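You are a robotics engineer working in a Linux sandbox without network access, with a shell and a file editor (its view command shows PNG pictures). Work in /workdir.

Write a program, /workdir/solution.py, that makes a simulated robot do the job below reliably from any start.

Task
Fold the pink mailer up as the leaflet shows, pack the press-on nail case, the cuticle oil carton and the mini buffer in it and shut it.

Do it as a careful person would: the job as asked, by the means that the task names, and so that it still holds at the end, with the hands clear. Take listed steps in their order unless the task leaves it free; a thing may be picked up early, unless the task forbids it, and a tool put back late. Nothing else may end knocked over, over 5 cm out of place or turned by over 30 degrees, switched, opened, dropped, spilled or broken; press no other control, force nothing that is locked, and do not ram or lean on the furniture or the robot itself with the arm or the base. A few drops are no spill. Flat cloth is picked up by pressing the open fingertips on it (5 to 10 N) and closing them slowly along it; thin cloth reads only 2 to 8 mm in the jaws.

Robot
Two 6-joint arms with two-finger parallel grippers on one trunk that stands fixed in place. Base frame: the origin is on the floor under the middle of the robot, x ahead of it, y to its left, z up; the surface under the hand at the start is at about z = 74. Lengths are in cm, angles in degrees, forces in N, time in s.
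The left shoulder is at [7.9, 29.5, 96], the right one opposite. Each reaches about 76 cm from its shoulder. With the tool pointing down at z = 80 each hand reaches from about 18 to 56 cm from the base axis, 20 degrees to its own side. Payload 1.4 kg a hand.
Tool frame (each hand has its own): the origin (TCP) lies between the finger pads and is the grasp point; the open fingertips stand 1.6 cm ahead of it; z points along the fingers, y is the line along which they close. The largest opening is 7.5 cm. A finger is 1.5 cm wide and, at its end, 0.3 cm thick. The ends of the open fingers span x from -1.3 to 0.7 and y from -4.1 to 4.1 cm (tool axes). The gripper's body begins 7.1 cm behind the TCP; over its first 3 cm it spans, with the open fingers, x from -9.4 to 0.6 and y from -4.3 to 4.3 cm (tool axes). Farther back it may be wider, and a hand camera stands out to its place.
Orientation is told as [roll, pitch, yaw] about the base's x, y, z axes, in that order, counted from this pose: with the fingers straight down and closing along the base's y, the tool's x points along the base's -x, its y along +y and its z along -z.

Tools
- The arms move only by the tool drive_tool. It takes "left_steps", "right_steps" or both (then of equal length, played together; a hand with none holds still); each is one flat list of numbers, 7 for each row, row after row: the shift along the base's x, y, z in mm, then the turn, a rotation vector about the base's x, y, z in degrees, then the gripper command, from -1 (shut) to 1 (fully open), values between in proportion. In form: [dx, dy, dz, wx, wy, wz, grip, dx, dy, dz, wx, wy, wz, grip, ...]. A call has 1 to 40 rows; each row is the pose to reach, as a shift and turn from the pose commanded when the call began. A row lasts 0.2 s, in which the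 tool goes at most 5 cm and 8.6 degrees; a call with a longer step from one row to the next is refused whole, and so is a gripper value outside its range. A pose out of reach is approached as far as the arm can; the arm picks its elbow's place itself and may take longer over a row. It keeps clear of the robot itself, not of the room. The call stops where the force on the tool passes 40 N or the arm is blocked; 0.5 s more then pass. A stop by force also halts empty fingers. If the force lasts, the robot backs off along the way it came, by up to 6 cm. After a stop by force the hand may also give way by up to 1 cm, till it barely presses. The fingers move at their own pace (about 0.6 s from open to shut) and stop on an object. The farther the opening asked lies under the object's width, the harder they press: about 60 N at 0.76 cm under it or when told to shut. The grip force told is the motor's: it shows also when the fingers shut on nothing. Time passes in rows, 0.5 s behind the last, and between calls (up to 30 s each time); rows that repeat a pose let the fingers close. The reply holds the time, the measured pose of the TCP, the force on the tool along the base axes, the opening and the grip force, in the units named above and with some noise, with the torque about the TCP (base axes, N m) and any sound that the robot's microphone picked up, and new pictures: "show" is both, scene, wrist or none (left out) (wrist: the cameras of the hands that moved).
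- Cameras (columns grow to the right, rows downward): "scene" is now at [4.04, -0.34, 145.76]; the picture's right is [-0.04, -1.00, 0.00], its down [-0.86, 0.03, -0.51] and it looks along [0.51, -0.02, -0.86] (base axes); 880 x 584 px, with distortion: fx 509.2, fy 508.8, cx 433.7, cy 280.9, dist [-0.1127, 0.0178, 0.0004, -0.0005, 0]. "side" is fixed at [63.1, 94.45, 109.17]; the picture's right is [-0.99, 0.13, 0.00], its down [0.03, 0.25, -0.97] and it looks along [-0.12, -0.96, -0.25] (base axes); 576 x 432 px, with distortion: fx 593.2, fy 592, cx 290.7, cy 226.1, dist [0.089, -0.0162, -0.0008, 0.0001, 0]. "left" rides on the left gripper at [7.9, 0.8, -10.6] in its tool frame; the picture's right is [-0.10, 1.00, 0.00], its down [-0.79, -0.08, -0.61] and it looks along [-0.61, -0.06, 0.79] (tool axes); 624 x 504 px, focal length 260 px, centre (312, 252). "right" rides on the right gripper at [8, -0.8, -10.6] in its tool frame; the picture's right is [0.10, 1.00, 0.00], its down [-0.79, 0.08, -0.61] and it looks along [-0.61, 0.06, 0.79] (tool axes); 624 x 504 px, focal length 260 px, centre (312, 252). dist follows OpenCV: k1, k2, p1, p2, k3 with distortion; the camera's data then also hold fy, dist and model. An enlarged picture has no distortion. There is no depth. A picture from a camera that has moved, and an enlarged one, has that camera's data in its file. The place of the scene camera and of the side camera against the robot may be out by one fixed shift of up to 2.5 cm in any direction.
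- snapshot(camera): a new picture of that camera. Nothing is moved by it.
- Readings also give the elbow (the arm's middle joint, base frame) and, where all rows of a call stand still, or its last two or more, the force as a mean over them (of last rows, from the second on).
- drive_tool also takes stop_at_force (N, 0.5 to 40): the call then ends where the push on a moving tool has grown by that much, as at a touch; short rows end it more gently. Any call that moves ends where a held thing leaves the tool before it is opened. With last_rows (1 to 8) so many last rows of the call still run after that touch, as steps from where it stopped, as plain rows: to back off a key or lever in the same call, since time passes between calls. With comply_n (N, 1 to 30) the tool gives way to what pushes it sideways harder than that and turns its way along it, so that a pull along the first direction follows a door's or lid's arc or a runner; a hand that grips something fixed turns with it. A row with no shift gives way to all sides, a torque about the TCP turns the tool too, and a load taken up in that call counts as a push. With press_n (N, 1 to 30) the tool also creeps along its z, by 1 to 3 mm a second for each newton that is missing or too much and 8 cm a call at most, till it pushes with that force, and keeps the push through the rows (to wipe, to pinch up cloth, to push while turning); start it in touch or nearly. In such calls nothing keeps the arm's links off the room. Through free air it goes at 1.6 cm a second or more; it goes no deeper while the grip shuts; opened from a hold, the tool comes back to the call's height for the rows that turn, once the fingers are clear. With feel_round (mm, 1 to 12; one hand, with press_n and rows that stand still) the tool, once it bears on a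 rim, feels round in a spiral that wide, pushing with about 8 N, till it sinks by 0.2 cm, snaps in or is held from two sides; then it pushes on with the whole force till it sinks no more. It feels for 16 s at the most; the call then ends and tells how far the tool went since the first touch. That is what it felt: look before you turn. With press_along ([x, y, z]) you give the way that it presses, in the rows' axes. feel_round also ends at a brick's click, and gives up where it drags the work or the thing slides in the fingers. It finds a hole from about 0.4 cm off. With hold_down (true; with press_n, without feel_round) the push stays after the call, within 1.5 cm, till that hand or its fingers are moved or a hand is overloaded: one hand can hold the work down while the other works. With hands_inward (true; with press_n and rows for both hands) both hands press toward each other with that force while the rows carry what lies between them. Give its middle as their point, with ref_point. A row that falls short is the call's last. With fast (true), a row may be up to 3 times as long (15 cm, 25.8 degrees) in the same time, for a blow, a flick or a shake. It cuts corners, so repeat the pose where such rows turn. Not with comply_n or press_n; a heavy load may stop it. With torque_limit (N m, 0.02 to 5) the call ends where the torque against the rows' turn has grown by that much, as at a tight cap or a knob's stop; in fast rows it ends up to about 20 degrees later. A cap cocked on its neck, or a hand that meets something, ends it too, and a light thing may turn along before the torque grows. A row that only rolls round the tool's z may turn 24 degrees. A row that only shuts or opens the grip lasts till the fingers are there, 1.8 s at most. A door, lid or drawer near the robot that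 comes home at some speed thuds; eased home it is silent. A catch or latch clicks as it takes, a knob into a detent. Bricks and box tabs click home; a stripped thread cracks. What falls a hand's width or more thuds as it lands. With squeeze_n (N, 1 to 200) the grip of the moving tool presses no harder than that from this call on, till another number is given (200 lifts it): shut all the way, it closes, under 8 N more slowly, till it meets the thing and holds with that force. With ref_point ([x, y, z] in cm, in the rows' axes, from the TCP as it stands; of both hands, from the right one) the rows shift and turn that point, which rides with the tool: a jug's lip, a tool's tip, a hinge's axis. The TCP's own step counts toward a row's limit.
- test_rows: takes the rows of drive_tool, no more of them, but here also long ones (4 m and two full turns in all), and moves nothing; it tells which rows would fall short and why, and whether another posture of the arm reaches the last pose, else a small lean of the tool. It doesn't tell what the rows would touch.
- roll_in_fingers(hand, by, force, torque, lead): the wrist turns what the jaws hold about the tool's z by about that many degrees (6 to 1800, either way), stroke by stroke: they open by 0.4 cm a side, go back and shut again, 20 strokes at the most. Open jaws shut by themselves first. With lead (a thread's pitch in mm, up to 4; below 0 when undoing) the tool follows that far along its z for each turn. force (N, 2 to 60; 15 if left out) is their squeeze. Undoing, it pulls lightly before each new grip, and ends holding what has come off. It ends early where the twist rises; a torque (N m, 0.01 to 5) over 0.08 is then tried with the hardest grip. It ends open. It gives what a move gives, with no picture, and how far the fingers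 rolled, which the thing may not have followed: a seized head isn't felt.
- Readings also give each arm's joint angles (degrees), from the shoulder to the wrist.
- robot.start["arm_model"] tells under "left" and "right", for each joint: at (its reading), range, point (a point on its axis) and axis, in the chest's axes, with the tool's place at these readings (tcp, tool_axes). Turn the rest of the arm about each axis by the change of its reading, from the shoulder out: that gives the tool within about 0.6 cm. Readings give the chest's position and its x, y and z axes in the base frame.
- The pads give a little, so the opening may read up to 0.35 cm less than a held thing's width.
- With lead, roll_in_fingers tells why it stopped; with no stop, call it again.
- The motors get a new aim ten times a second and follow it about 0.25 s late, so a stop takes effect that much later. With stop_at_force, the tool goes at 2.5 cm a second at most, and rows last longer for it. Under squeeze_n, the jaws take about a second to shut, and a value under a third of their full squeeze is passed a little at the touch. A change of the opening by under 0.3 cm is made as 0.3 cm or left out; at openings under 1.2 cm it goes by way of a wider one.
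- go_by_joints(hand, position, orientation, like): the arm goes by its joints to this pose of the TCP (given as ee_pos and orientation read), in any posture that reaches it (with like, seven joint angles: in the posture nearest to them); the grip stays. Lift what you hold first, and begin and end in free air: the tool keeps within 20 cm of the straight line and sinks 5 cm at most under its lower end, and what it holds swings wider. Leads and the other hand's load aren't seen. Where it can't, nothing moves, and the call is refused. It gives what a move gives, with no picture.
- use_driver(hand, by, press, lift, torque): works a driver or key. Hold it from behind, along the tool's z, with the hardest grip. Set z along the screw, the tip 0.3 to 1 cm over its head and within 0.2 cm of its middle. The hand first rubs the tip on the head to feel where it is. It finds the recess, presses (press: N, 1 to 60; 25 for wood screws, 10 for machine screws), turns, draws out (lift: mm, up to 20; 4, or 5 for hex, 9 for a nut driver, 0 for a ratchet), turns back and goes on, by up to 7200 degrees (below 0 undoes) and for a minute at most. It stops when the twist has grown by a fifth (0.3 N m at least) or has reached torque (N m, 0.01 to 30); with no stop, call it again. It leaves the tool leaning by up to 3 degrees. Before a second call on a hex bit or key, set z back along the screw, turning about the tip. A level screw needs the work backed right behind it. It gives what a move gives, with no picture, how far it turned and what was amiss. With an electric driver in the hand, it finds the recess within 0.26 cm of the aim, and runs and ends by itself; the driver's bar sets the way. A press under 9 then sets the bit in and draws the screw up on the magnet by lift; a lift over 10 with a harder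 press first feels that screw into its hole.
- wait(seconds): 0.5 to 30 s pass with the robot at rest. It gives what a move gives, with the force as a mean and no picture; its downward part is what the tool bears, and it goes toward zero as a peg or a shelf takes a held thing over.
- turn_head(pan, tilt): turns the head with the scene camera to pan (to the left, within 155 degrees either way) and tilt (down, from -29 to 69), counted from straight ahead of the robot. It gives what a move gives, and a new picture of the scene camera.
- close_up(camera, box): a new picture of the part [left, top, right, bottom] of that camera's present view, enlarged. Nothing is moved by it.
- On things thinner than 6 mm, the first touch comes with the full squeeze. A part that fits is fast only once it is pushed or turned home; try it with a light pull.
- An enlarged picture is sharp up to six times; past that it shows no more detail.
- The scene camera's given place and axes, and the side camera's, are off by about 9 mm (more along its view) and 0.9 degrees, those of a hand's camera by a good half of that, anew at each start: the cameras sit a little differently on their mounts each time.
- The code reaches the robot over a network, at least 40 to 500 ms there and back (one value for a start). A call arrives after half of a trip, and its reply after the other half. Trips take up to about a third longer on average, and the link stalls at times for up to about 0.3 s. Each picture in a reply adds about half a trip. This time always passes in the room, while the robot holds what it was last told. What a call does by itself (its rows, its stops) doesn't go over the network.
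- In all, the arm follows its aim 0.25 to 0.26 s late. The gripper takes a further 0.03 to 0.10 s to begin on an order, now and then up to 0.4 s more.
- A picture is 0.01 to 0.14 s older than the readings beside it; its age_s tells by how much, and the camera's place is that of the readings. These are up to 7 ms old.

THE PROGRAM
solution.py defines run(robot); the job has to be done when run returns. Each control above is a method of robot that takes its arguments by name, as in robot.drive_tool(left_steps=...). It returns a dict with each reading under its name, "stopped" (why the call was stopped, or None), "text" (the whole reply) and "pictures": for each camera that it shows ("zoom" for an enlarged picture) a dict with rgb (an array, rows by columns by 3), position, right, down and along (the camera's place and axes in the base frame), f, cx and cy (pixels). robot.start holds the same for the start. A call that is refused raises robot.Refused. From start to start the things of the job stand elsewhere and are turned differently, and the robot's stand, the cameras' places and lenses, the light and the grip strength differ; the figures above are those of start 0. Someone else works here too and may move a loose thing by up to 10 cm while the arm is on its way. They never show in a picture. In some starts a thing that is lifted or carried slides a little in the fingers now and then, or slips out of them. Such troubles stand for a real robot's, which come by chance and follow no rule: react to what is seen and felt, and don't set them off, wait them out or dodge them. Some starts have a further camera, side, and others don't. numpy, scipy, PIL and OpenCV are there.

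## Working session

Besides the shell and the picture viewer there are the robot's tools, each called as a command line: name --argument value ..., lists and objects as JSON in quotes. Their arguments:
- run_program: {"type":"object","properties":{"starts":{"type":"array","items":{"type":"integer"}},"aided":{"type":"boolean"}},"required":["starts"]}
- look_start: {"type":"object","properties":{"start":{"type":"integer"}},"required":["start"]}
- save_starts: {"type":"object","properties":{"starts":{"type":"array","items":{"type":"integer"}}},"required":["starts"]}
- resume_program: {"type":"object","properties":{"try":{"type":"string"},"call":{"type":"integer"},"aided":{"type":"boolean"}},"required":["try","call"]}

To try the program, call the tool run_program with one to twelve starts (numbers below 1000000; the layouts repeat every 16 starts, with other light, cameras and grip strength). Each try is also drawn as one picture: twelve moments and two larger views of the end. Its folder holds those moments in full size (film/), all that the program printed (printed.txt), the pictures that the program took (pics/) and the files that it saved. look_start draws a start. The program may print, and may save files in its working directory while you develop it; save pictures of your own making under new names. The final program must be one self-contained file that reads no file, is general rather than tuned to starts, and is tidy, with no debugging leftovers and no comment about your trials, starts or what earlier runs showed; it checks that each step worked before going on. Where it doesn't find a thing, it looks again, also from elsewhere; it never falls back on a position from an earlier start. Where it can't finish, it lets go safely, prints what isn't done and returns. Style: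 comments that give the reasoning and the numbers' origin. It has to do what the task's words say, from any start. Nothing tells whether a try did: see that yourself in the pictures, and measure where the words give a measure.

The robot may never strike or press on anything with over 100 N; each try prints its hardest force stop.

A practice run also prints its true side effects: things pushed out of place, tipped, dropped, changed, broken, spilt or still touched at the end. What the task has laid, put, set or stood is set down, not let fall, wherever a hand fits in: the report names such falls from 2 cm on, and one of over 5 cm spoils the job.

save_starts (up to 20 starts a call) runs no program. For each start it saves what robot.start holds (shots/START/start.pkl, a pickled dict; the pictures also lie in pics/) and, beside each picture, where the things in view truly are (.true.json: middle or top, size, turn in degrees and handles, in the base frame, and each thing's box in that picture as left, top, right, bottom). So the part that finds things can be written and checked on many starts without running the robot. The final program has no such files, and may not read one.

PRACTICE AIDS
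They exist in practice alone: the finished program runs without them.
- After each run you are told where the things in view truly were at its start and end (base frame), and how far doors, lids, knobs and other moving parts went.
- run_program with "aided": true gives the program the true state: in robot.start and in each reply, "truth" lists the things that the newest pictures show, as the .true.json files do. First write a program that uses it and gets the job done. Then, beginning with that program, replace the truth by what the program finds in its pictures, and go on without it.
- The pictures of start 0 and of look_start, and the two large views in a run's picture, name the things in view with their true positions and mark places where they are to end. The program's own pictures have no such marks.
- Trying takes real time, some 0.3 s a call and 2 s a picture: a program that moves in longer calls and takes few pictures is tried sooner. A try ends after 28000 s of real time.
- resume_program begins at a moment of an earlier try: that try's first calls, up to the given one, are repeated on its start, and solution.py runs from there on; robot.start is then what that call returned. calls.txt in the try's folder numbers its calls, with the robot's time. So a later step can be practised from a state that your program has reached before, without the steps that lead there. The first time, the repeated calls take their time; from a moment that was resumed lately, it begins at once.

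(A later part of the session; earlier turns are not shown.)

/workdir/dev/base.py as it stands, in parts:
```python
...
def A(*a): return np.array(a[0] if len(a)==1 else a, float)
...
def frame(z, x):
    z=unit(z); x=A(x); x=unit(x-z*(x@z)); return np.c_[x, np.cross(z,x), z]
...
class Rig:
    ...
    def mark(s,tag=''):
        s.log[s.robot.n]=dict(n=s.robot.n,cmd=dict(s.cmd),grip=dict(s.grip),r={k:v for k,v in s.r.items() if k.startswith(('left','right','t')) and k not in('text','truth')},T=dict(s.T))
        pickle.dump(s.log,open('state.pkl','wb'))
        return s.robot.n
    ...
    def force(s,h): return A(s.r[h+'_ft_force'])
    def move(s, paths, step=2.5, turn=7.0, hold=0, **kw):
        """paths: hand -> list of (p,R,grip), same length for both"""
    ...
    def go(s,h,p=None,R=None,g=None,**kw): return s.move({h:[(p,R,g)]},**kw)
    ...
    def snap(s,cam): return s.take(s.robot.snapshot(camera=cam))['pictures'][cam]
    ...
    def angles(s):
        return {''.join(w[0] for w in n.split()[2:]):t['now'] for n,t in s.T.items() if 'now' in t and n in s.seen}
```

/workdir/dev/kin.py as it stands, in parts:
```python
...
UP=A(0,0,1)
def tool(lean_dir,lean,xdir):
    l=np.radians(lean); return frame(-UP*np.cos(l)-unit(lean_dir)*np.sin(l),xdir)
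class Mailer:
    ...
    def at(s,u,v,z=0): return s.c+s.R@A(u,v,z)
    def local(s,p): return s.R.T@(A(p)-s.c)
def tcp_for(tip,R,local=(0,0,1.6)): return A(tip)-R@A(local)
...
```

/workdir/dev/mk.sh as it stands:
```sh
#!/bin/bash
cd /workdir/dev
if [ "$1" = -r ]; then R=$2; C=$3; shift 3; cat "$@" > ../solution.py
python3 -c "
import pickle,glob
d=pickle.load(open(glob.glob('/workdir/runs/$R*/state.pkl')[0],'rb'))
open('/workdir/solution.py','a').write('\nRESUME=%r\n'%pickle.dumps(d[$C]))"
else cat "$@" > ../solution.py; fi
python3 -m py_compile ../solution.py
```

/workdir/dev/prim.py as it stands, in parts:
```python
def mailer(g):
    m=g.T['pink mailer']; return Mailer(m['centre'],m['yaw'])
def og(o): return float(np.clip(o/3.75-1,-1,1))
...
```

resume_program --try "026_start12" --call 86 --aided true

```text
start 12: the program ran to its end; ended at 326 s after 34 calls; force stops 0; side effects: none; picture: runs/027_start12/film.png
truly, at the start (base frame, cm): pink mailer middle [37.9, -7.5, 74.1], turned -111.0 degrees; press-on nail case middle [72.3, 16.5, 75.2], turned -54.0 degrees; pink mailer inside top [38.2, -7.6, 74.3], turned -111.0 degrees; cuticle oil carton middle [66.5, 12.3, 75.2], turned -54.0 degrees; mini buffer middle [61.9, 9.1, 75.2], turned -54.0 degrees; pink mailer front wall middle [29.5, -4.2, 74.1], turned to 0.0 degrees (shut 90.0, open 0.0); pink mailer right front ear middle [25.2, -15.5, 74.1], turned to -0.0 degrees (shut 90.0, open 0.0); pink mailer right outer wall middle [33.2, -19.6, 74.1], turned to -0.0 degrees (shut 90.0, open 0.0); pink mailer right wall top middle [31.9, -22.8, 74.1], turned to 0.0 degrees (shut 90.0, open 0.0); pink mailer left front ear middle [33.9, 7.1, 74.1], turned to -0.0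 degrees (shut 90.0, open 0.0); pink mailer left inner wall middle [45.1, 11.1, 74.1], turned to 0.0 degrees (shut 90.0, open 0.0); pink mailer back wall middle [46.3, -10.7, 74.1], turned to -0.0 degrees (shut 90.0, open 0.0); pink mailer left wall top middle [43.8, 7.9, 74.1], turned to 0.0 degrees (shut 90.0, open 0.0); pink mailer right back ear middle [41.8, -22.0, 74.1], turned to 0.0 degrees (shut 90.0, open 0.0); pink mailer right inner wall middle [30.7, -26.0, 74.1], turned to 0.0 degrees (shut 90.0, open 0.0); pink mailer left outer wall middle [42.6, 4.7, 74.1], turned to -0.0 degrees (shut 90.0, open 0.0)
truly, at the end (base frame, cm): pink mailer middle [44.9, -11.2, 74.2], turned -108.0 degrees; press-on nail case middle [73.2, 16.8, 75.2], turned -55.0 degrees; pink mailer inside top [45.3, -11.3, 74.3], turned -108.0 degrees; cuticle oil carton middle [67.4, 12.7, 75.2], turned -55.0 degrees; mini buffer middle [62.8, 9.5, 75.2], turned -55.0 degrees; pink mailer right front ear middle [35.0, -20.7, 77.1], turned to -1.2 degrees (shut 90.0, open 0.0); pink mailer front wall middle [38.7, -9.2, 77.2], turned to 78.5 degrees (shut 90.0, open 0.0); pink mailer right outer wall middle [40.9, -23.5, 74.2], turned to -0.0 degrees (shut 90.0, open 0.0); pink mailer right wall top middle [39.9, -26.9, 74.2], turned to 0.6 degrees (shut 90.0, open 0.0); pink mailer right inner wall middle [38.8, -30.1, 74.2], turned to 0.4 degrees (shut 90.0, open 0.0); pink mailer right back ear middle [49.7, -25.4, 74.2], turned to 1.3 degrees (shut 90.0, open 0.0); pink mailer left inner wall middle [51.0, 7.8, 74.3], turned to 1.1 degrees (shut 90.0, open 0.0); pink mailer left front ear middle [42.4, 2.4, 77.1], turned to -1.2 degrees (shut 90.0, open 0.0); pink mailer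 back wall middle [53.5, -13.9, 74.2], turned to -0.0 degrees (shut 90.0, open 0.0); pink mailer left wall top middle [50.0, 4.5, 74.2], turned to 1.1 degrees (shut 90.0, open 0.0); pink mailer left outer wall middle [48.9, 1.2, 74.2], turned to -0.0 degrees (shut 90.0, open 0.0)
truly, parts that move: pink mailer front wall turns from 90 (shut) to 0 (open) degrees: 0 at the start, 0 to 136.6 on the way, 78.5 at the end; pink mailer right front ear turns from 90 (shut) to 0 (open) degrees: -0 at the start, -2.7 to 0.3 on the way, -1.2 at the end; pink mailer right outer wall turns from 90 (shut) to 0 (open) degrees: -0 at the start, -0 to 2.1 on the way, -0 at the end; pink mailer right wall top turns from 90 (shut) to 0 (open) degrees: 0 at the start, 0 to 0.6 on the way, 0.6 at the end; pink mailer left front ear turns from 90 (shut) to 0 (open) degrees: -0 at the start, -2.7 to 0.3 on the way, -1.2 at the end; pink mailer left inner wall turns from 90 (shut) to 0 (open) degrees: 0 at the start, 0 to 1.4 on the way, 1.1 at the end; pink mailer back wall turns from 90 (shut) to 0 (open) degrees: -0 at the start, -0.1 to 0.1 on the way, -0 at the end; pink mailer left wall top turns from 90 (shut) to 0 (open) degrees: 0 at the start, -0.2 to 1.6 on the way, 1.1 at the end
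[(60, 21), (70, 28), (80, 37), (90, 46), (100, 57), (110, 49), (120, 35), (130, 20), (140, 3), (150, -18)]
bent 110 [ 5.42 -3.75  3.67] tool 106 0.26 [-5.  1.  4.] 0.23 [104.2, -1.1] [44.6, -9.7, 74.4] -108.0 2
   rest [ 5.37 -9.94  7.9 ] tool 59 4.06 [ 2. -0. -3.] 0.04 [59.1, 0.1] [43.5, -10.0, 74.2] -107.0 0
bent 120 [ 5.39 -2.98  3.75] tool 115 0.26 [-4.  1.  6.] 0.25 [113.3, 0.1] [45.2, -10.0, 74.2] -108.0 0
   rest [ 6.02 -8.89  8.09] tool 70 3.96 [ 1. -2. -4.] 0.04 [65.0, 0.3] [44.9, -10.0, 74.2] -108.0 0
bent 130 [ 5.51 -3.1   3.63] tool 127 0.26 [-5.  1.  6.] 0.21 [124.8, 0.3] [45.5, -10.1, 74.2] -109.0 0
   rest [ 5.99 -7.39  8.17] tool 80 3.96 [ 0. -2. -3.] 0.06 [69.7, 0.3] [45.2, -10.2, 74.2] -109.0 0
bent 140 [ 5.34 -2.99  3.26] tool 137 0.26 [-8. -1.  6.] 0.2 [135.4, -0.8] [45.4, -10.1, 74.1] -109.0 0
   rest [ 6.02 -5.68  8.35] tool 90 3.96 [-0. -1. -4.] 0.02 [75.7, -1.3] [44.5, -10.5, 74.2] -109.0 0
   >> right hand out of reach, approached as far as the arm can: row 18 (row 18: joint 4 at its end (1 is at the shoulder); short by 0.4 cm and 5.0 degrees)
bent 150 [ 5.35 -3.11  3.14] tool 139 0.26 [-9.  1.  5.] 0.27 [136.6, -2.2] [44.6, -10.5, 74.1] -109.0 0
   >> right hand out of reach, approached as far as the arm can: row 1 (row 1: joint 4 at its end (1 is at the shoulder); short by 0.7 cm and 5.0 degrees)
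   rest [ 6.85 -5.72  7.35] tool 105 3.96 [ 5. -0. -0.] -0.03 [78.5, -1.2] [44.9, -11.2, 74.2] -108.0 0
mark 120
```

```bash
cd /workdir/dev; cat > e2.py <<'EOF'
def run(robot):
    g=Rig(robot); g.snap('scene'); M=mailer(g)
    h='right'
    def tip(h): p,R=g.pose(h); return M.local(p+R[:,2]*1.6)
    def rep(t):
        a=g.angles(); m=g.T['pink mailer']
        print(t,tip(h),g.r[h+'_opening'],g.force(h).round(),[a.get(k) for k in ('fw','rfe')],m['centre'],m['yaw'],m['tilt'])
    out=-M.v; u0=4; H=M.at(u0,-5.9,0.15)
    def dirn(t): return out*np.cos(np.radians(t))+UP*np.sin(np.radians(t))
    def pose(t,r,beta=0):
        d=dirn(t); b=np.radians(beta)
        R=frame(-d*np.cos(b)-M.u*np.sin(b),M.u)
        return tcp_for(H+r*d,R),R
    g.go(h,g.cmd[h][0]+UP*6)
    for goal in (60,45,30):
        a=g.angles()['fw']
        g.move({h:[(*pose(a,9),og(4)),(*pose(a,3.3),og(4))]},hold=1,squeeze_n=200)
        g.go(h,None,None,-1,hold=2)
        r=g.move({h:[pose(b,3.3) for b in np.linspace(a,goal,8)]},hold=1); rep(f'bent {goal}')
        g.move({h:[pose(b,3.3) for b in np.linspace(goal,goal+22,4)]})
        g.go(h,None,None,og(5),hold=2); g.go(h,*pose(goal+22,9)); rep('   rest'); M=mailer(g); H=M.at(u0,-5.9,0.15); out=-M.v
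        if r.get('short'): break
    a=g.angles()['fw']
    R=tool(out,10,out)
    def heel(t,pre):
        # the wall's top edge on the heel slope, 2 cm up from the tip
        c=A(-2.6,0,-0.4) if t<125 else A(-0.6,0,1.6)+A(-2,0,-2)*0
        return H+dirn(t)*(6.3-pre)-R@A(-2.6,0,-0.4),R,-1
    g.move({h:[(heel(a,-3)[0]+UP*4,R,-1),heel(a,-1.5)]}); rep('above')
    for t in (a,90,110,130,150,165,175):
        g.go(h,*heel(t,1.0),step=1); rep(f'heel {t}')
    g.move({h:[heel(t,-0.5) for t in (150,120,90,70)]+[heel(70,-4)]},show='scene'); rep('rest'); print('mark',g.mark())
EOF
./mk.sh -r 027 120 base.py kin.py prim.py e2.py
```

```text
(no output)
```

resume_program --try "027_start12" --call 120 --aided true

```text
start 12: the program ran to its end; ended at 383 s after 29 calls; force stops 0; side effects: none; picture: runs/028_start12/film.png
truly, at the start (base frame, cm): pink mailer middle [37.9, -7.5, 74.1], turned -111.0 degrees; press-on nail case middle [72.3, 16.5, 75.2], turned -54.0 degrees; pink mailer inside top [38.2, -7.6, 74.3], turned -111.0 degrees; cuticle oil carton middle [66.5, 12.3, 75.2], turned -54.0 degrees; mini buffer middle [61.9, 9.1, 75.2], turned -54.0 degrees; pink mailer front wall middle [29.5, -4.2, 74.1], turned to 0.0 degrees (shut 90.0, open 0.0); pink mailer right front ear middle [25.2, -15.5, 74.1], turned to -0.0 degrees (shut 90.0, open 0.0); pink mailer right outer wall middle [33.2, -19.6, 74.1], turned to -0.0 degrees (shut 90.0, open 0.0); pink mailer right wall top middle [31.9, -22.8, 74.1], turned to 0.0 degrees (shut 90.0, open 0.0); pink mailer left front ear middle [33.9, 7.1, 74.1], turned to -0.0 degrees (shut 90.0, open 0.0); pink mailer left inner wall middle [45.1, 11.1, 74.1], turned to 0.0 degrees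 (shut 90.0, open 0.0); pink mailer back wall middle [46.3, -10.7, 74.1], turned to -0.0 degrees (shut 90.0, open 0.0); pink mailer left wall top middle [43.8, 7.9, 74.1], turned to 0.0 degrees (shut 90.0, open 0.0); pink mailer right back ear middle [41.8, -22.0, 74.1], turned to 0.0 degrees (shut 90.0, open 0.0); pink mailer right inner wall middle [30.7, -26.0, 74.1], turned to 0.0 degrees (shut 90.0, open 0.0); pink mailer left outer wall middle [42.6, 4.7, 74.1], turned to -0.0 degrees (shut 90.0, open 0.0)
truly, at the end (base frame, cm): pink mailer middle [46.4, -13.7, 74.2], turned -111.0 degrees; press-on nail case middle [73.2, 16.8, 75.2], turned -55.0 degrees; pink mailer inside top [46.7, -13.8, 74.3], turned -111.0 degrees; cuticle oil carton middle [67.4, 12.7, 75.2], turned -55.0 degrees; mini buffer middle [62.8, 9.5, 75.2], turned -55.0 degrees; pink mailer front wall middle [39.9, -11.1, 77.1], turned to 70.8 degrees (shut 90.0, open 0.0); pink mailer right front ear middle [35.5, -22.4, 77.0], turned to -1.1 degrees (shut 90.0, open 0.0); pink mailer left front ear middle [44.3, 0.2, 77.0], turned to -1.2 degrees (shut 90.0, open 0.0); pink mailer right outer wall middle [41.6, -25.8, 74.2], turned to -0.0 degrees (shut 90.0, open 0.0); pink mailer left inner wall middle [53.6, 4.9, 74.2], turned to 0.8 degrees (shut 90.0, open 0.0); pink mailer right wall top middle [40.4, -29.0, 74.2], turned to 0.5 degrees (shut 90.0, open 0.0); pink mailer left wall top middle [52.4, 1.7, 74.2], turned to 0.7 degrees (shut 90.0, open 0.0); pink mailer right inner wall middle [39.1, -32.2, 74.2], turned to 0.4 degrees (shut 90.0, open 0.0); pink mailer left outer wall middle [51.1, -1.5, 74.2], turned to -0.0 degrees (shut 90.0, open 0.0); pink mailer back wall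 middle [54.8, -17.0, 74.2], turned to -0.0 degrees (shut 90.0, open 0.0); pink mailer right back ear middle [50.3, -28.2, 74.2], turned to 1.1 degrees (shut 90.0, open 0.0)
truly, parts that move: pink mailer front wall turns from 90 (shut) to 0 (open) degrees: 0 at the start, 0 to 136.6 on the way, 70.8 at the end; pink mailer right front ear turns from 90 (shut) to 0 (open) degrees: -0 at the start, -2.7 to 0.3 on the way, -1.1 at the end; pink mailer right outer wall turns from 90 (shut) to 0 (open) degrees: -0 at the start, -0 to 2.1 on the way, -0 at the end; pink mailer right wall top turns from 90 (shut) to 0 (open) degrees: 0 at the start, 0 to 0.6 on the way, 0.5 at the end; pink mailer left front ear turns from 90 (shut) to 0 (open) degrees: -0 at the start, -2.7 to 0.3 on the way, -1.2 at the end; pink mailer left inner wall turns from 90 (shut) to 0 (open) degrees: 0 at the start, 0 to 1.4 on the way, 0.8 at the end; pink mailer back wall turns from 90 (shut) to 0 (open) degrees: -0 at the start, -0.9 to -0 on the way, -0 at the end; pink mailer left wall top turns from 90 (shut) to 0 (open) degrees: 0 at the start, -0.2 to 1.6 on the way, 0.7 at the end
bent 60 [ 3.97 -7.79  2.13] 0.2 [2. 3. 3.] [59.1, -1.2] [44.3, -11.0, 74.2] -109.0 0
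   rest [ 4.9  -7.81  6.55] 5.02 [ 0. -2. -3.] [78.5, -1.2] [44.5, -11.2, 74.2] -111.0 0
bent 45 [ 4.   -8.71  1.83] 0.2 [2. 1. 4.] [45.5, -1.2] [43.4, -11.2, 74.2] -112.0 0
   rest [ 5.22 -9.92  5.83] 4.98 [ 1. -2. -2.] [63.8, -1.2] [43.7, -11.3, 74.2] -112.0 0
bent 30 [ 4.54 -9.4   1.29] 0.2 [ 1. -2.  5.] [30.6, -1.2] [42.3, -11.7, 74.2] -114.0 1
   rest [  5.25 -11.83   4.9 ] 5.02 [ 2. -1. -2.] [54.6, -1.2] [42.7, -12.1, 74.2] -115.0 0
above [  4.82 -13.42   3.05] 0.0 [-0.  1.  3.] [54.6, -1.2] [42.7, -12.1, 74.2] -115.0 0
heel 54.6 [  4.68 -12.54   1.17] 0.0 [-4.  2.  6.] [52.6, -1.2] [42.8, -12.2, 74.2] -115.0 0
heel 90 [ 4.49 -9.49  1.88] 0.0 [-6. -1.  2.] [64.9, -1.2] [44.5, -12.9, 74.2] -115.0 0
heel 110 [ 4.54 -7.92  1.73] 0.0 [-6. -1.  4.] [82.0, -1.2] [44.8, -13.0, 74.1] -115.0 0
heel 130 [ 4.68 -6.39  0.8 ] 0.0 [-6.  0.  4.] [101.9, -1.2] [44.8, -13.0, 74.1] -115.0 0
heel 150 [ 4.58 -5.34 -0.09] 0.0 [-8. -2.  8.] [115.4, -1.2] [44.9, -13.0, 74.1] -115.0 0
heel 165 [ 4.58 -5.3  -0.13] 0.0 [-10.  -1.  18.] [117.5, -1.2] [44.9, -13.0, 74.1] -115.0 0
heel 175 [ 4.56 -5.3  -0.16] 0.0 [-10.  -2.  25.] [118.8, -1.2] [44.9, -13.0, 74.1] -115.0 0
rest [  4.48 -12.12   5.4 ] 0.0 [ 3. -0. -2.] [70.8, -1.1] [46.4, -13.7, 74.2] -111.0 0
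mark 149
```

```bash
cd /workdir; ls dev; wc -l dev/*.py
```

```text
base.py
e1.py
e2.py
e3.py
e4.py
kin.py
mk.sh
mont.py
prim.py
rect.py
t.py
top.py
  106 dev/base.py
   18 dev/e1.py
   32 dev/e2.py
    4 dev/e3.py
   12 dev/e4.py
   40 dev/kin.py
   14 dev/mont.py
   27 dev/prim.py
   17 dev/rect.py
   35 dev/t.py
   18 dev/top.py
  323 total
```

```bash
cd /workdir/dev; cat mk.sh base.py kin.py prim.py
```

```text
#!/bin/bash
cd /workdir/dev
if [ "$1" = -r ]; then R=$2; C=$3; shift 3; cat "$@" > ../solution.py
python3 -c "
import pickle,glob
d=pickle.load(open(glob.glob('/workdir/runs/$R*/state.pkl')[0],'rb'))
open('/workdir/solution.py','a').write('\nRESUME=%r\n'%pickle.dumps(d[$C]))"
else cat "$@" > ../solution.py; fi
python3 -m py_compile ../solution.py
import numpy as np, cv2, json, pickle
from scipy.spatial.transform import Rotation as Rot, Slerp
np.set_printoptions(precision=2, suppress=True, linewidth=200)
R0 = np.diag([-1.0, 1.0, -1.0])
def A(*a): return np.array(a[0] if len(a)==1 else a, float)
def unit(v): v=A(v); return v/np.linalg.norm(v)
def rot(axis, deg): return Rot.from_rotvec(unit(axis)*np.radians(deg)).as_matrix()
def rv(R): return np.degrees(Rot.from_matrix(R).as_rotvec())
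def ori(o): return Rot.from_euler('xyz', o, degrees=True).as_matrix() @ R0
def to_ori(R): return Rot.from_matrix(R @ R0).as_euler('xyz', degrees=True)
def frame(z, x):
    z=unit(z); x=A(x); x=unit(x-z*(x@z)); return np.c_[x, np.cross(z,x), z]
def project(pic, P):
    P=np.atleast_2d(P)-pic['position']
    z=P@pic['along']; x=P@pic['right']/z; y=P@pic['down']/z
    if 'dist' in pic:
        k1,k2,p1,p2,k3=pic['dist']; r=x*x+y*y; g=1+k1*r+k2*r*r+k3*r**3
        x,y=x*g+2*p1*x*y+p2*(r+2*x*x), y*g+p1*(r+2*y*y)+2*p2*x*y
    return np.c_[pic['f']*x+pic['cx'], pic.get('fy',pic['f'])*y+pic['cy']]
def extra(r):
    return ' / '.join(l for l in r['text'].split('\n') if not l.startswith(('t:','left_','right_','chest','head pan','left joints allow','right joints allow','picture','truth','stops so far')) and l.strip())
RESUME=None
class Counter:
    def __init__(s,robot,n=0): s._r=robot; s.n=n; s.start=robot.start; s.Refused=robot.Refused
    def __getattr__(s,k):
        f=getattr(s._r,k)
        def call(**kw):
            s.n+=1; return f(**kw)
        return call
class Rig:
    def __init__(s, robot, cmd=None):
        s.robot=Counter(robot); s.r=robot.start; s.T={}; s.log={}
        if RESUME:
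            st=pickle.loads(RESUME); s.robot.n=st['n']; s.cmd=st['cmd']; s.grip=st['grip']; s.r=st['r']; s.T=st['T']; s.pics={}; s.take(robot.start); return
        s.cmd=cmd or {h:s.pose(h) for h in ('left','right')}
        s.grip={h:float(np.clip(s.r[h+'_opening']/3.75-1,-1,1)) for h in ('left','right')}
        s.pics=dict(s.r.get('pictures',{})); s.take(s.r)
    def take(s, r):
        if 'left_ee_pos' in r: s.r=r
        s.pics.update(r.get('pictures',{}))
        s.seen=[t['name'] for t in r.get('truth',[])]
        for t in r.get('truth',[]): s.T[t['name']]=t
        return r
    def mark(s,tag=''):
        s.log[s.robot.n]=dict(n=s.robot.n,cmd=dict(s.cmd),grip=dict(s.grip),r={k:v for k,v in s.r.items() if k.startswith(('left','right','t')) and k not in('text','truth')},T=dict(s.T))
        pickle.dump(s.log,open('state.pkl','wb'))
        return s.robot.n
    def pose(s,h): return A(s.r[h+'_ee_pos']), ori(s.r[h+'_orientation'])
    def force(s,h): return A(s.r[h+'_ft_force'])
    def move(s, paths, step=2.5, turn=7.0, hold=0, **kw):
        """paths: hand -> list of (p,R,grip), same length for both"""
        hs=list(paths); n=len(paths[hs[0]]); rows={h:[] for h in hs}
        last={h:(*s.cmd[h], s.grip[h]) for h in hs}
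        for i in range(n):
            k=1
            tg={}
            for h in hs:
                w=paths[h][i]; p=last[h][0] if w[0] is None else A(w[0]); R=last[h][1] if w[1] is None else w[1]
                g=w[2] if len(w)>2 and w[2] is not None else last[h][2]
                tg[h]=(p,R,g)
                k=max(k,int(np.ceil(np.linalg.norm(p-last[h][0])/step)), int(np.ceil(np.linalg.norm(rv(R@last[h][1].T))/turn)))
            for h in hs:
                p0,Ra,g0=last[h]; p,R,g=tg[h]; w=np.radians(rv(R@Ra.T))
                for j in range(1,k+1): rows[h].append((p0+(p-p0)*j/k, Rot.from_rotvec(w*j/k).as_matrix()@Ra, g))
                last[h]=tg[h]
        for h in hs: rows[h]+= [rows[h][-1]]*hold
        N=len(rows[hs[0]])
        for a in range(0,N,40):
            args={}
            for h in hs:
                p0,Ra=s.cmd[h]
                args[h+'_steps']=[float(v) for p,R,g in rows[h][a:a+40] for v in (*((p-p0)*10),*rv(R@Ra.T),g)]
            k2=dict(kw)
            if a+40<N: k2.pop('show',None)
            r=s.take(s.robot.drive_tool(**args,**k2))
            for h in hs:
                p,R,g=rows[h][a:a+40][-1]; s.cmd[h]=(p,R); s.grip[h]=g
            ex=extra(r)
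            if ex: print('   >>',ex)
            if r['stopped'] or 'short by' in ex or 'approached' in ex:
                r['short']=True
                if r['stopped']: print('STOPPED',r['stopped'])
                for h in hs: s.cmd[h]=s.pose(h)
                return r
        return r
    def go(s,h,p=None,R=None,g=None,**kw): return s.move({h:[(p,R,g)]},**kw)
    def press(s,h,force,step=0.4,n=15,d=(0,0,-1)):
        d=unit(d)
        for i in range(n):
            f=-s.force(h)@d
            if f>force-1 and i: return True
            s.go(h,s.cmd[h][0]+d*min(step,max(0.15,(force-f)/15)))
        return False
    def zoom(s,cam,P,half):
        c=project(s.pics[cam],A(P))[0]; H,W=s.pics[cam]['rgb'].shape[:2]
        hh=half*H/W
        x=np.clip(c[0],half,W-half); y=np.clip(c[1],hh,H-hh)
        return s.take(s.robot.close_up(camera=cam,box=[int(x-half),int(y-hh),int(x+half),int(y+hh)]))['pictures']['zoom']
    def snap(s,cam): return s.take(s.robot.snapshot(camera=cam))['pictures'][cam]
    def say(s,tag,hs=('left','right')):
        out=f"{tag} t={s.r['t']}"
        for h in hs:
            p,R=s.pose(h); out+=f" | {h[0]} p={p} dp={p-s.cmd[h][0]} dr={rv(R@s.cmd[h][1].T).round(1)} F={s.force(h)} o={s.r[h+'_opening']}"
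        print(out)
    def angles(s):
        return {''.join(w[0] for w in n.split()[2:]):t['now'] for n,t in s.T.items() if 'now' in t and n in s.seen}
LIM=A([[-148,173],[-88,118],[2,175],[-88,88],[2,178],[-118,118]])
def ik(h,p,R):
    """returns joints (6), margin (deg, <0 infeasible), points shoulder, elbow, j4, wrist"""
    sg=1 if h=='right' else -1
    b=A(6,-30*sg,96); W=A(p)-16.63*R[:,2]-4.39*R[:,0]
    az=np.arctan2(W[1]-b[1],W[0]-b[0]); er=A(np.cos(az),np.sin(az),0); et=A(-er[1],er[0],0); ez=A(0,0,1)
    z=R[:,2]; ph=np.arctan2(-z[2],z@er); lat=np.arcsin(np.clip(z@et,-1,1))
    d=er*np.cos(ph)-ez*np.sin(ph); up=er*np.sin(ph)+ez*np.cos(ph)
    J4=W-7.39*d; S=b+2*er; r=(J4-S)@er; hh=(J4-S)[2]; L=np.hypot(r,hh)
    a1,a2,off=26.4,np.hypot(24.5,6),np.arctan2(6,24.5)
    over=L-(a1+a2); L=min(L,a1+a2-1e-6)
    al=np.arccos(np.clip((a1*a1+L*L-a2*a2)/(2*a1*L),-1,1)); be=np.arccos(np.clip((a1*a1+a2*a2-L*L)/(2*a1*a2),-1,1))
    q2=np.pi/2-np.arctan2(hh,r)-al; q3=np.pi-be+off; q4=ph-q2-(q3-np.pi/2)
    x0=-up; q6=np.arctan2(np.cross(x0,R[:,0])@z,x0@R[:,0])
    q=np.degrees([sg*az,q2,q3,q4,np.pi/2-sg*lat,sg*q6])
    m=min((q-LIM[:,0]).min(),(LIM[:,1]-q).min(),-over*8)
    return q,m,A([S,S+a1*(er*np.sin(q2)+ez*np.cos(q2)),J4,W])
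UP=A(0,0,1)
def tool(lean_dir,lean,xdir):
    l=np.radians(lean); return frame(-UP*np.cos(l)-unit(lean_dir)*np.sin(l),xdir)
class Mailer:
    def __init__(s,c,yaw):
        s.c=A(c[0],c[1],74); s.R=rot(UP,yaw); s.u,s.v=s.R[:,0],s.R[:,1]; s.yaw=yaw
    def at(s,u,v,z=0): return s.c+s.R@A(u,v,z)
    def local(s,p): return s.R.T@(A(p)-s.c)
def tcp_for(tip,R,local=(0,0,1.6)): return A(tip)-R@A(local)
def low_for(tip,R,op=0):
    """TCP that puts the lowest corner of the finger ends at the height of tip, their middle over tip"""
    p=tcp_for(tip,R); return p+UP*(0.6*abs(R[2,0])+(0.3+op/2)*abs(R[2,1]))
def hand_spheres(h,p,R,op=0):
    """rough cover of hand, wrist and forearm: rows x,y,z,r"""
    q,m,(S,E,J4,W)=ik(h,p,R)
    L=[(0,s*op/2,0.9,0.7) for s in (-1,1)]+[(-1,s*(op/2+.3),-1.6,1.6) for s in (-1,1)]
    L+=[(x,s*(op/2+1),-4.8,1.4) for s in (-1,1) for x in (-0.6,-3,-5.5)]+[(-8.5,s*(op/2+1),-5.8,1) for s in (-1,1)]
    L+=[(x,y,-7.6,1.4) for x in (-0.7,-4.4,-8.5) for y in (-3,0,3)]
    L+=[(-4.4,0,z,3) for z in (-10,-12.5,-15,-17.5)]+[(8.5,0.8*(1 if h=='left' else -1),-12.0,1.6),(5,0,-12.4,.6),(2,0,-12.4,.6)]
    L=A(L); P=p+L[:,:3]@R.T
    d=unit(W-J4); n=unit(np.cross(J4-S,E-S)); out=np.cross(n,d); out=out*np.sign(np.cross(UP,W-S)@np.cross(d,out)+1e-9)*-1
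    X=[(*(W+out*5.5),3.2),(*(J4+out*4),3.2),(*J4,4)]+[(*(J4+(E-J4)*t),4) for t in (.25,.5,.75,1)]
    return np.r_[np.c_[P,L[:,3]],A(X)]
def mailer(g):
    m=g.T['pink mailer']; return Mailer(m['centre'],m['yaw'])
def og(o): return float(np.clip(o/3.75-1,-1,1))
def lift_edge(g,h,edge,out,xdir,rep,upto=(10,20,30,40),sq=8,F=20,gap=0.6):
    """edge: point on the table under the panel's edge; out: outward direction"""
    R=tool(out,4,xdir); s=np.sign(R[:,1]@out); ax=np.cross(out,UP)
    def outer():
        p,R=g.pose(h); return p+R@A(0,s*(g.r[h+'_opening']/2+0.15),1.6)
    p=edge+out*gap-R@A(0,s*3.75,1.6)
    g.move({h:[(p+UP*8,R,1),(p+UP*1.0,R,1)]},hold=1,squeeze_n=200)
    e=p+UP-g.pose(h)[0]; e[2]=0; g.go(h,g.cmd[h][0]+e*1.2)
    g.press(h,F); rep('down')
    z0=outer()[2]; T0=A(g.r[h+'_ft_torque'])@ax; log=[]
    for i in range(20):
        p,R=g.cmd[h]; c=p+R@A(0,s*3.9,1.6); Q=rot(ax,0.75)
        g.go(h,c+Q@(p-c),Q@R)
        T=A(g.r[h+'_ft_torque'])@ax
        log.append((float((outer()[2]-z0).round(2)),float(T.round(2))))
        if T<T0-0.4: break
    print('level',T0,log)
    o=7.5-gap-0.8
    g.go(h,None,None,og(o),hold=2); rep('closed'); print('mark',g.mark())
    return s,ax
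def roll_up(g,h,s,ax,deg):
    g.go(h,None,None,-1,squeeze_n=8)
    p0,Ra=g.cmd[h]; c=p0+Ra@A(0,-s*(g.r[h+'_opening']/2+.15),1.6)
    return g.move({h:[(c+rot(ax,a)@(p0-c),rot(ax,a)@Ra,-1) for a in np.arange(3,deg+1,3)]})
```

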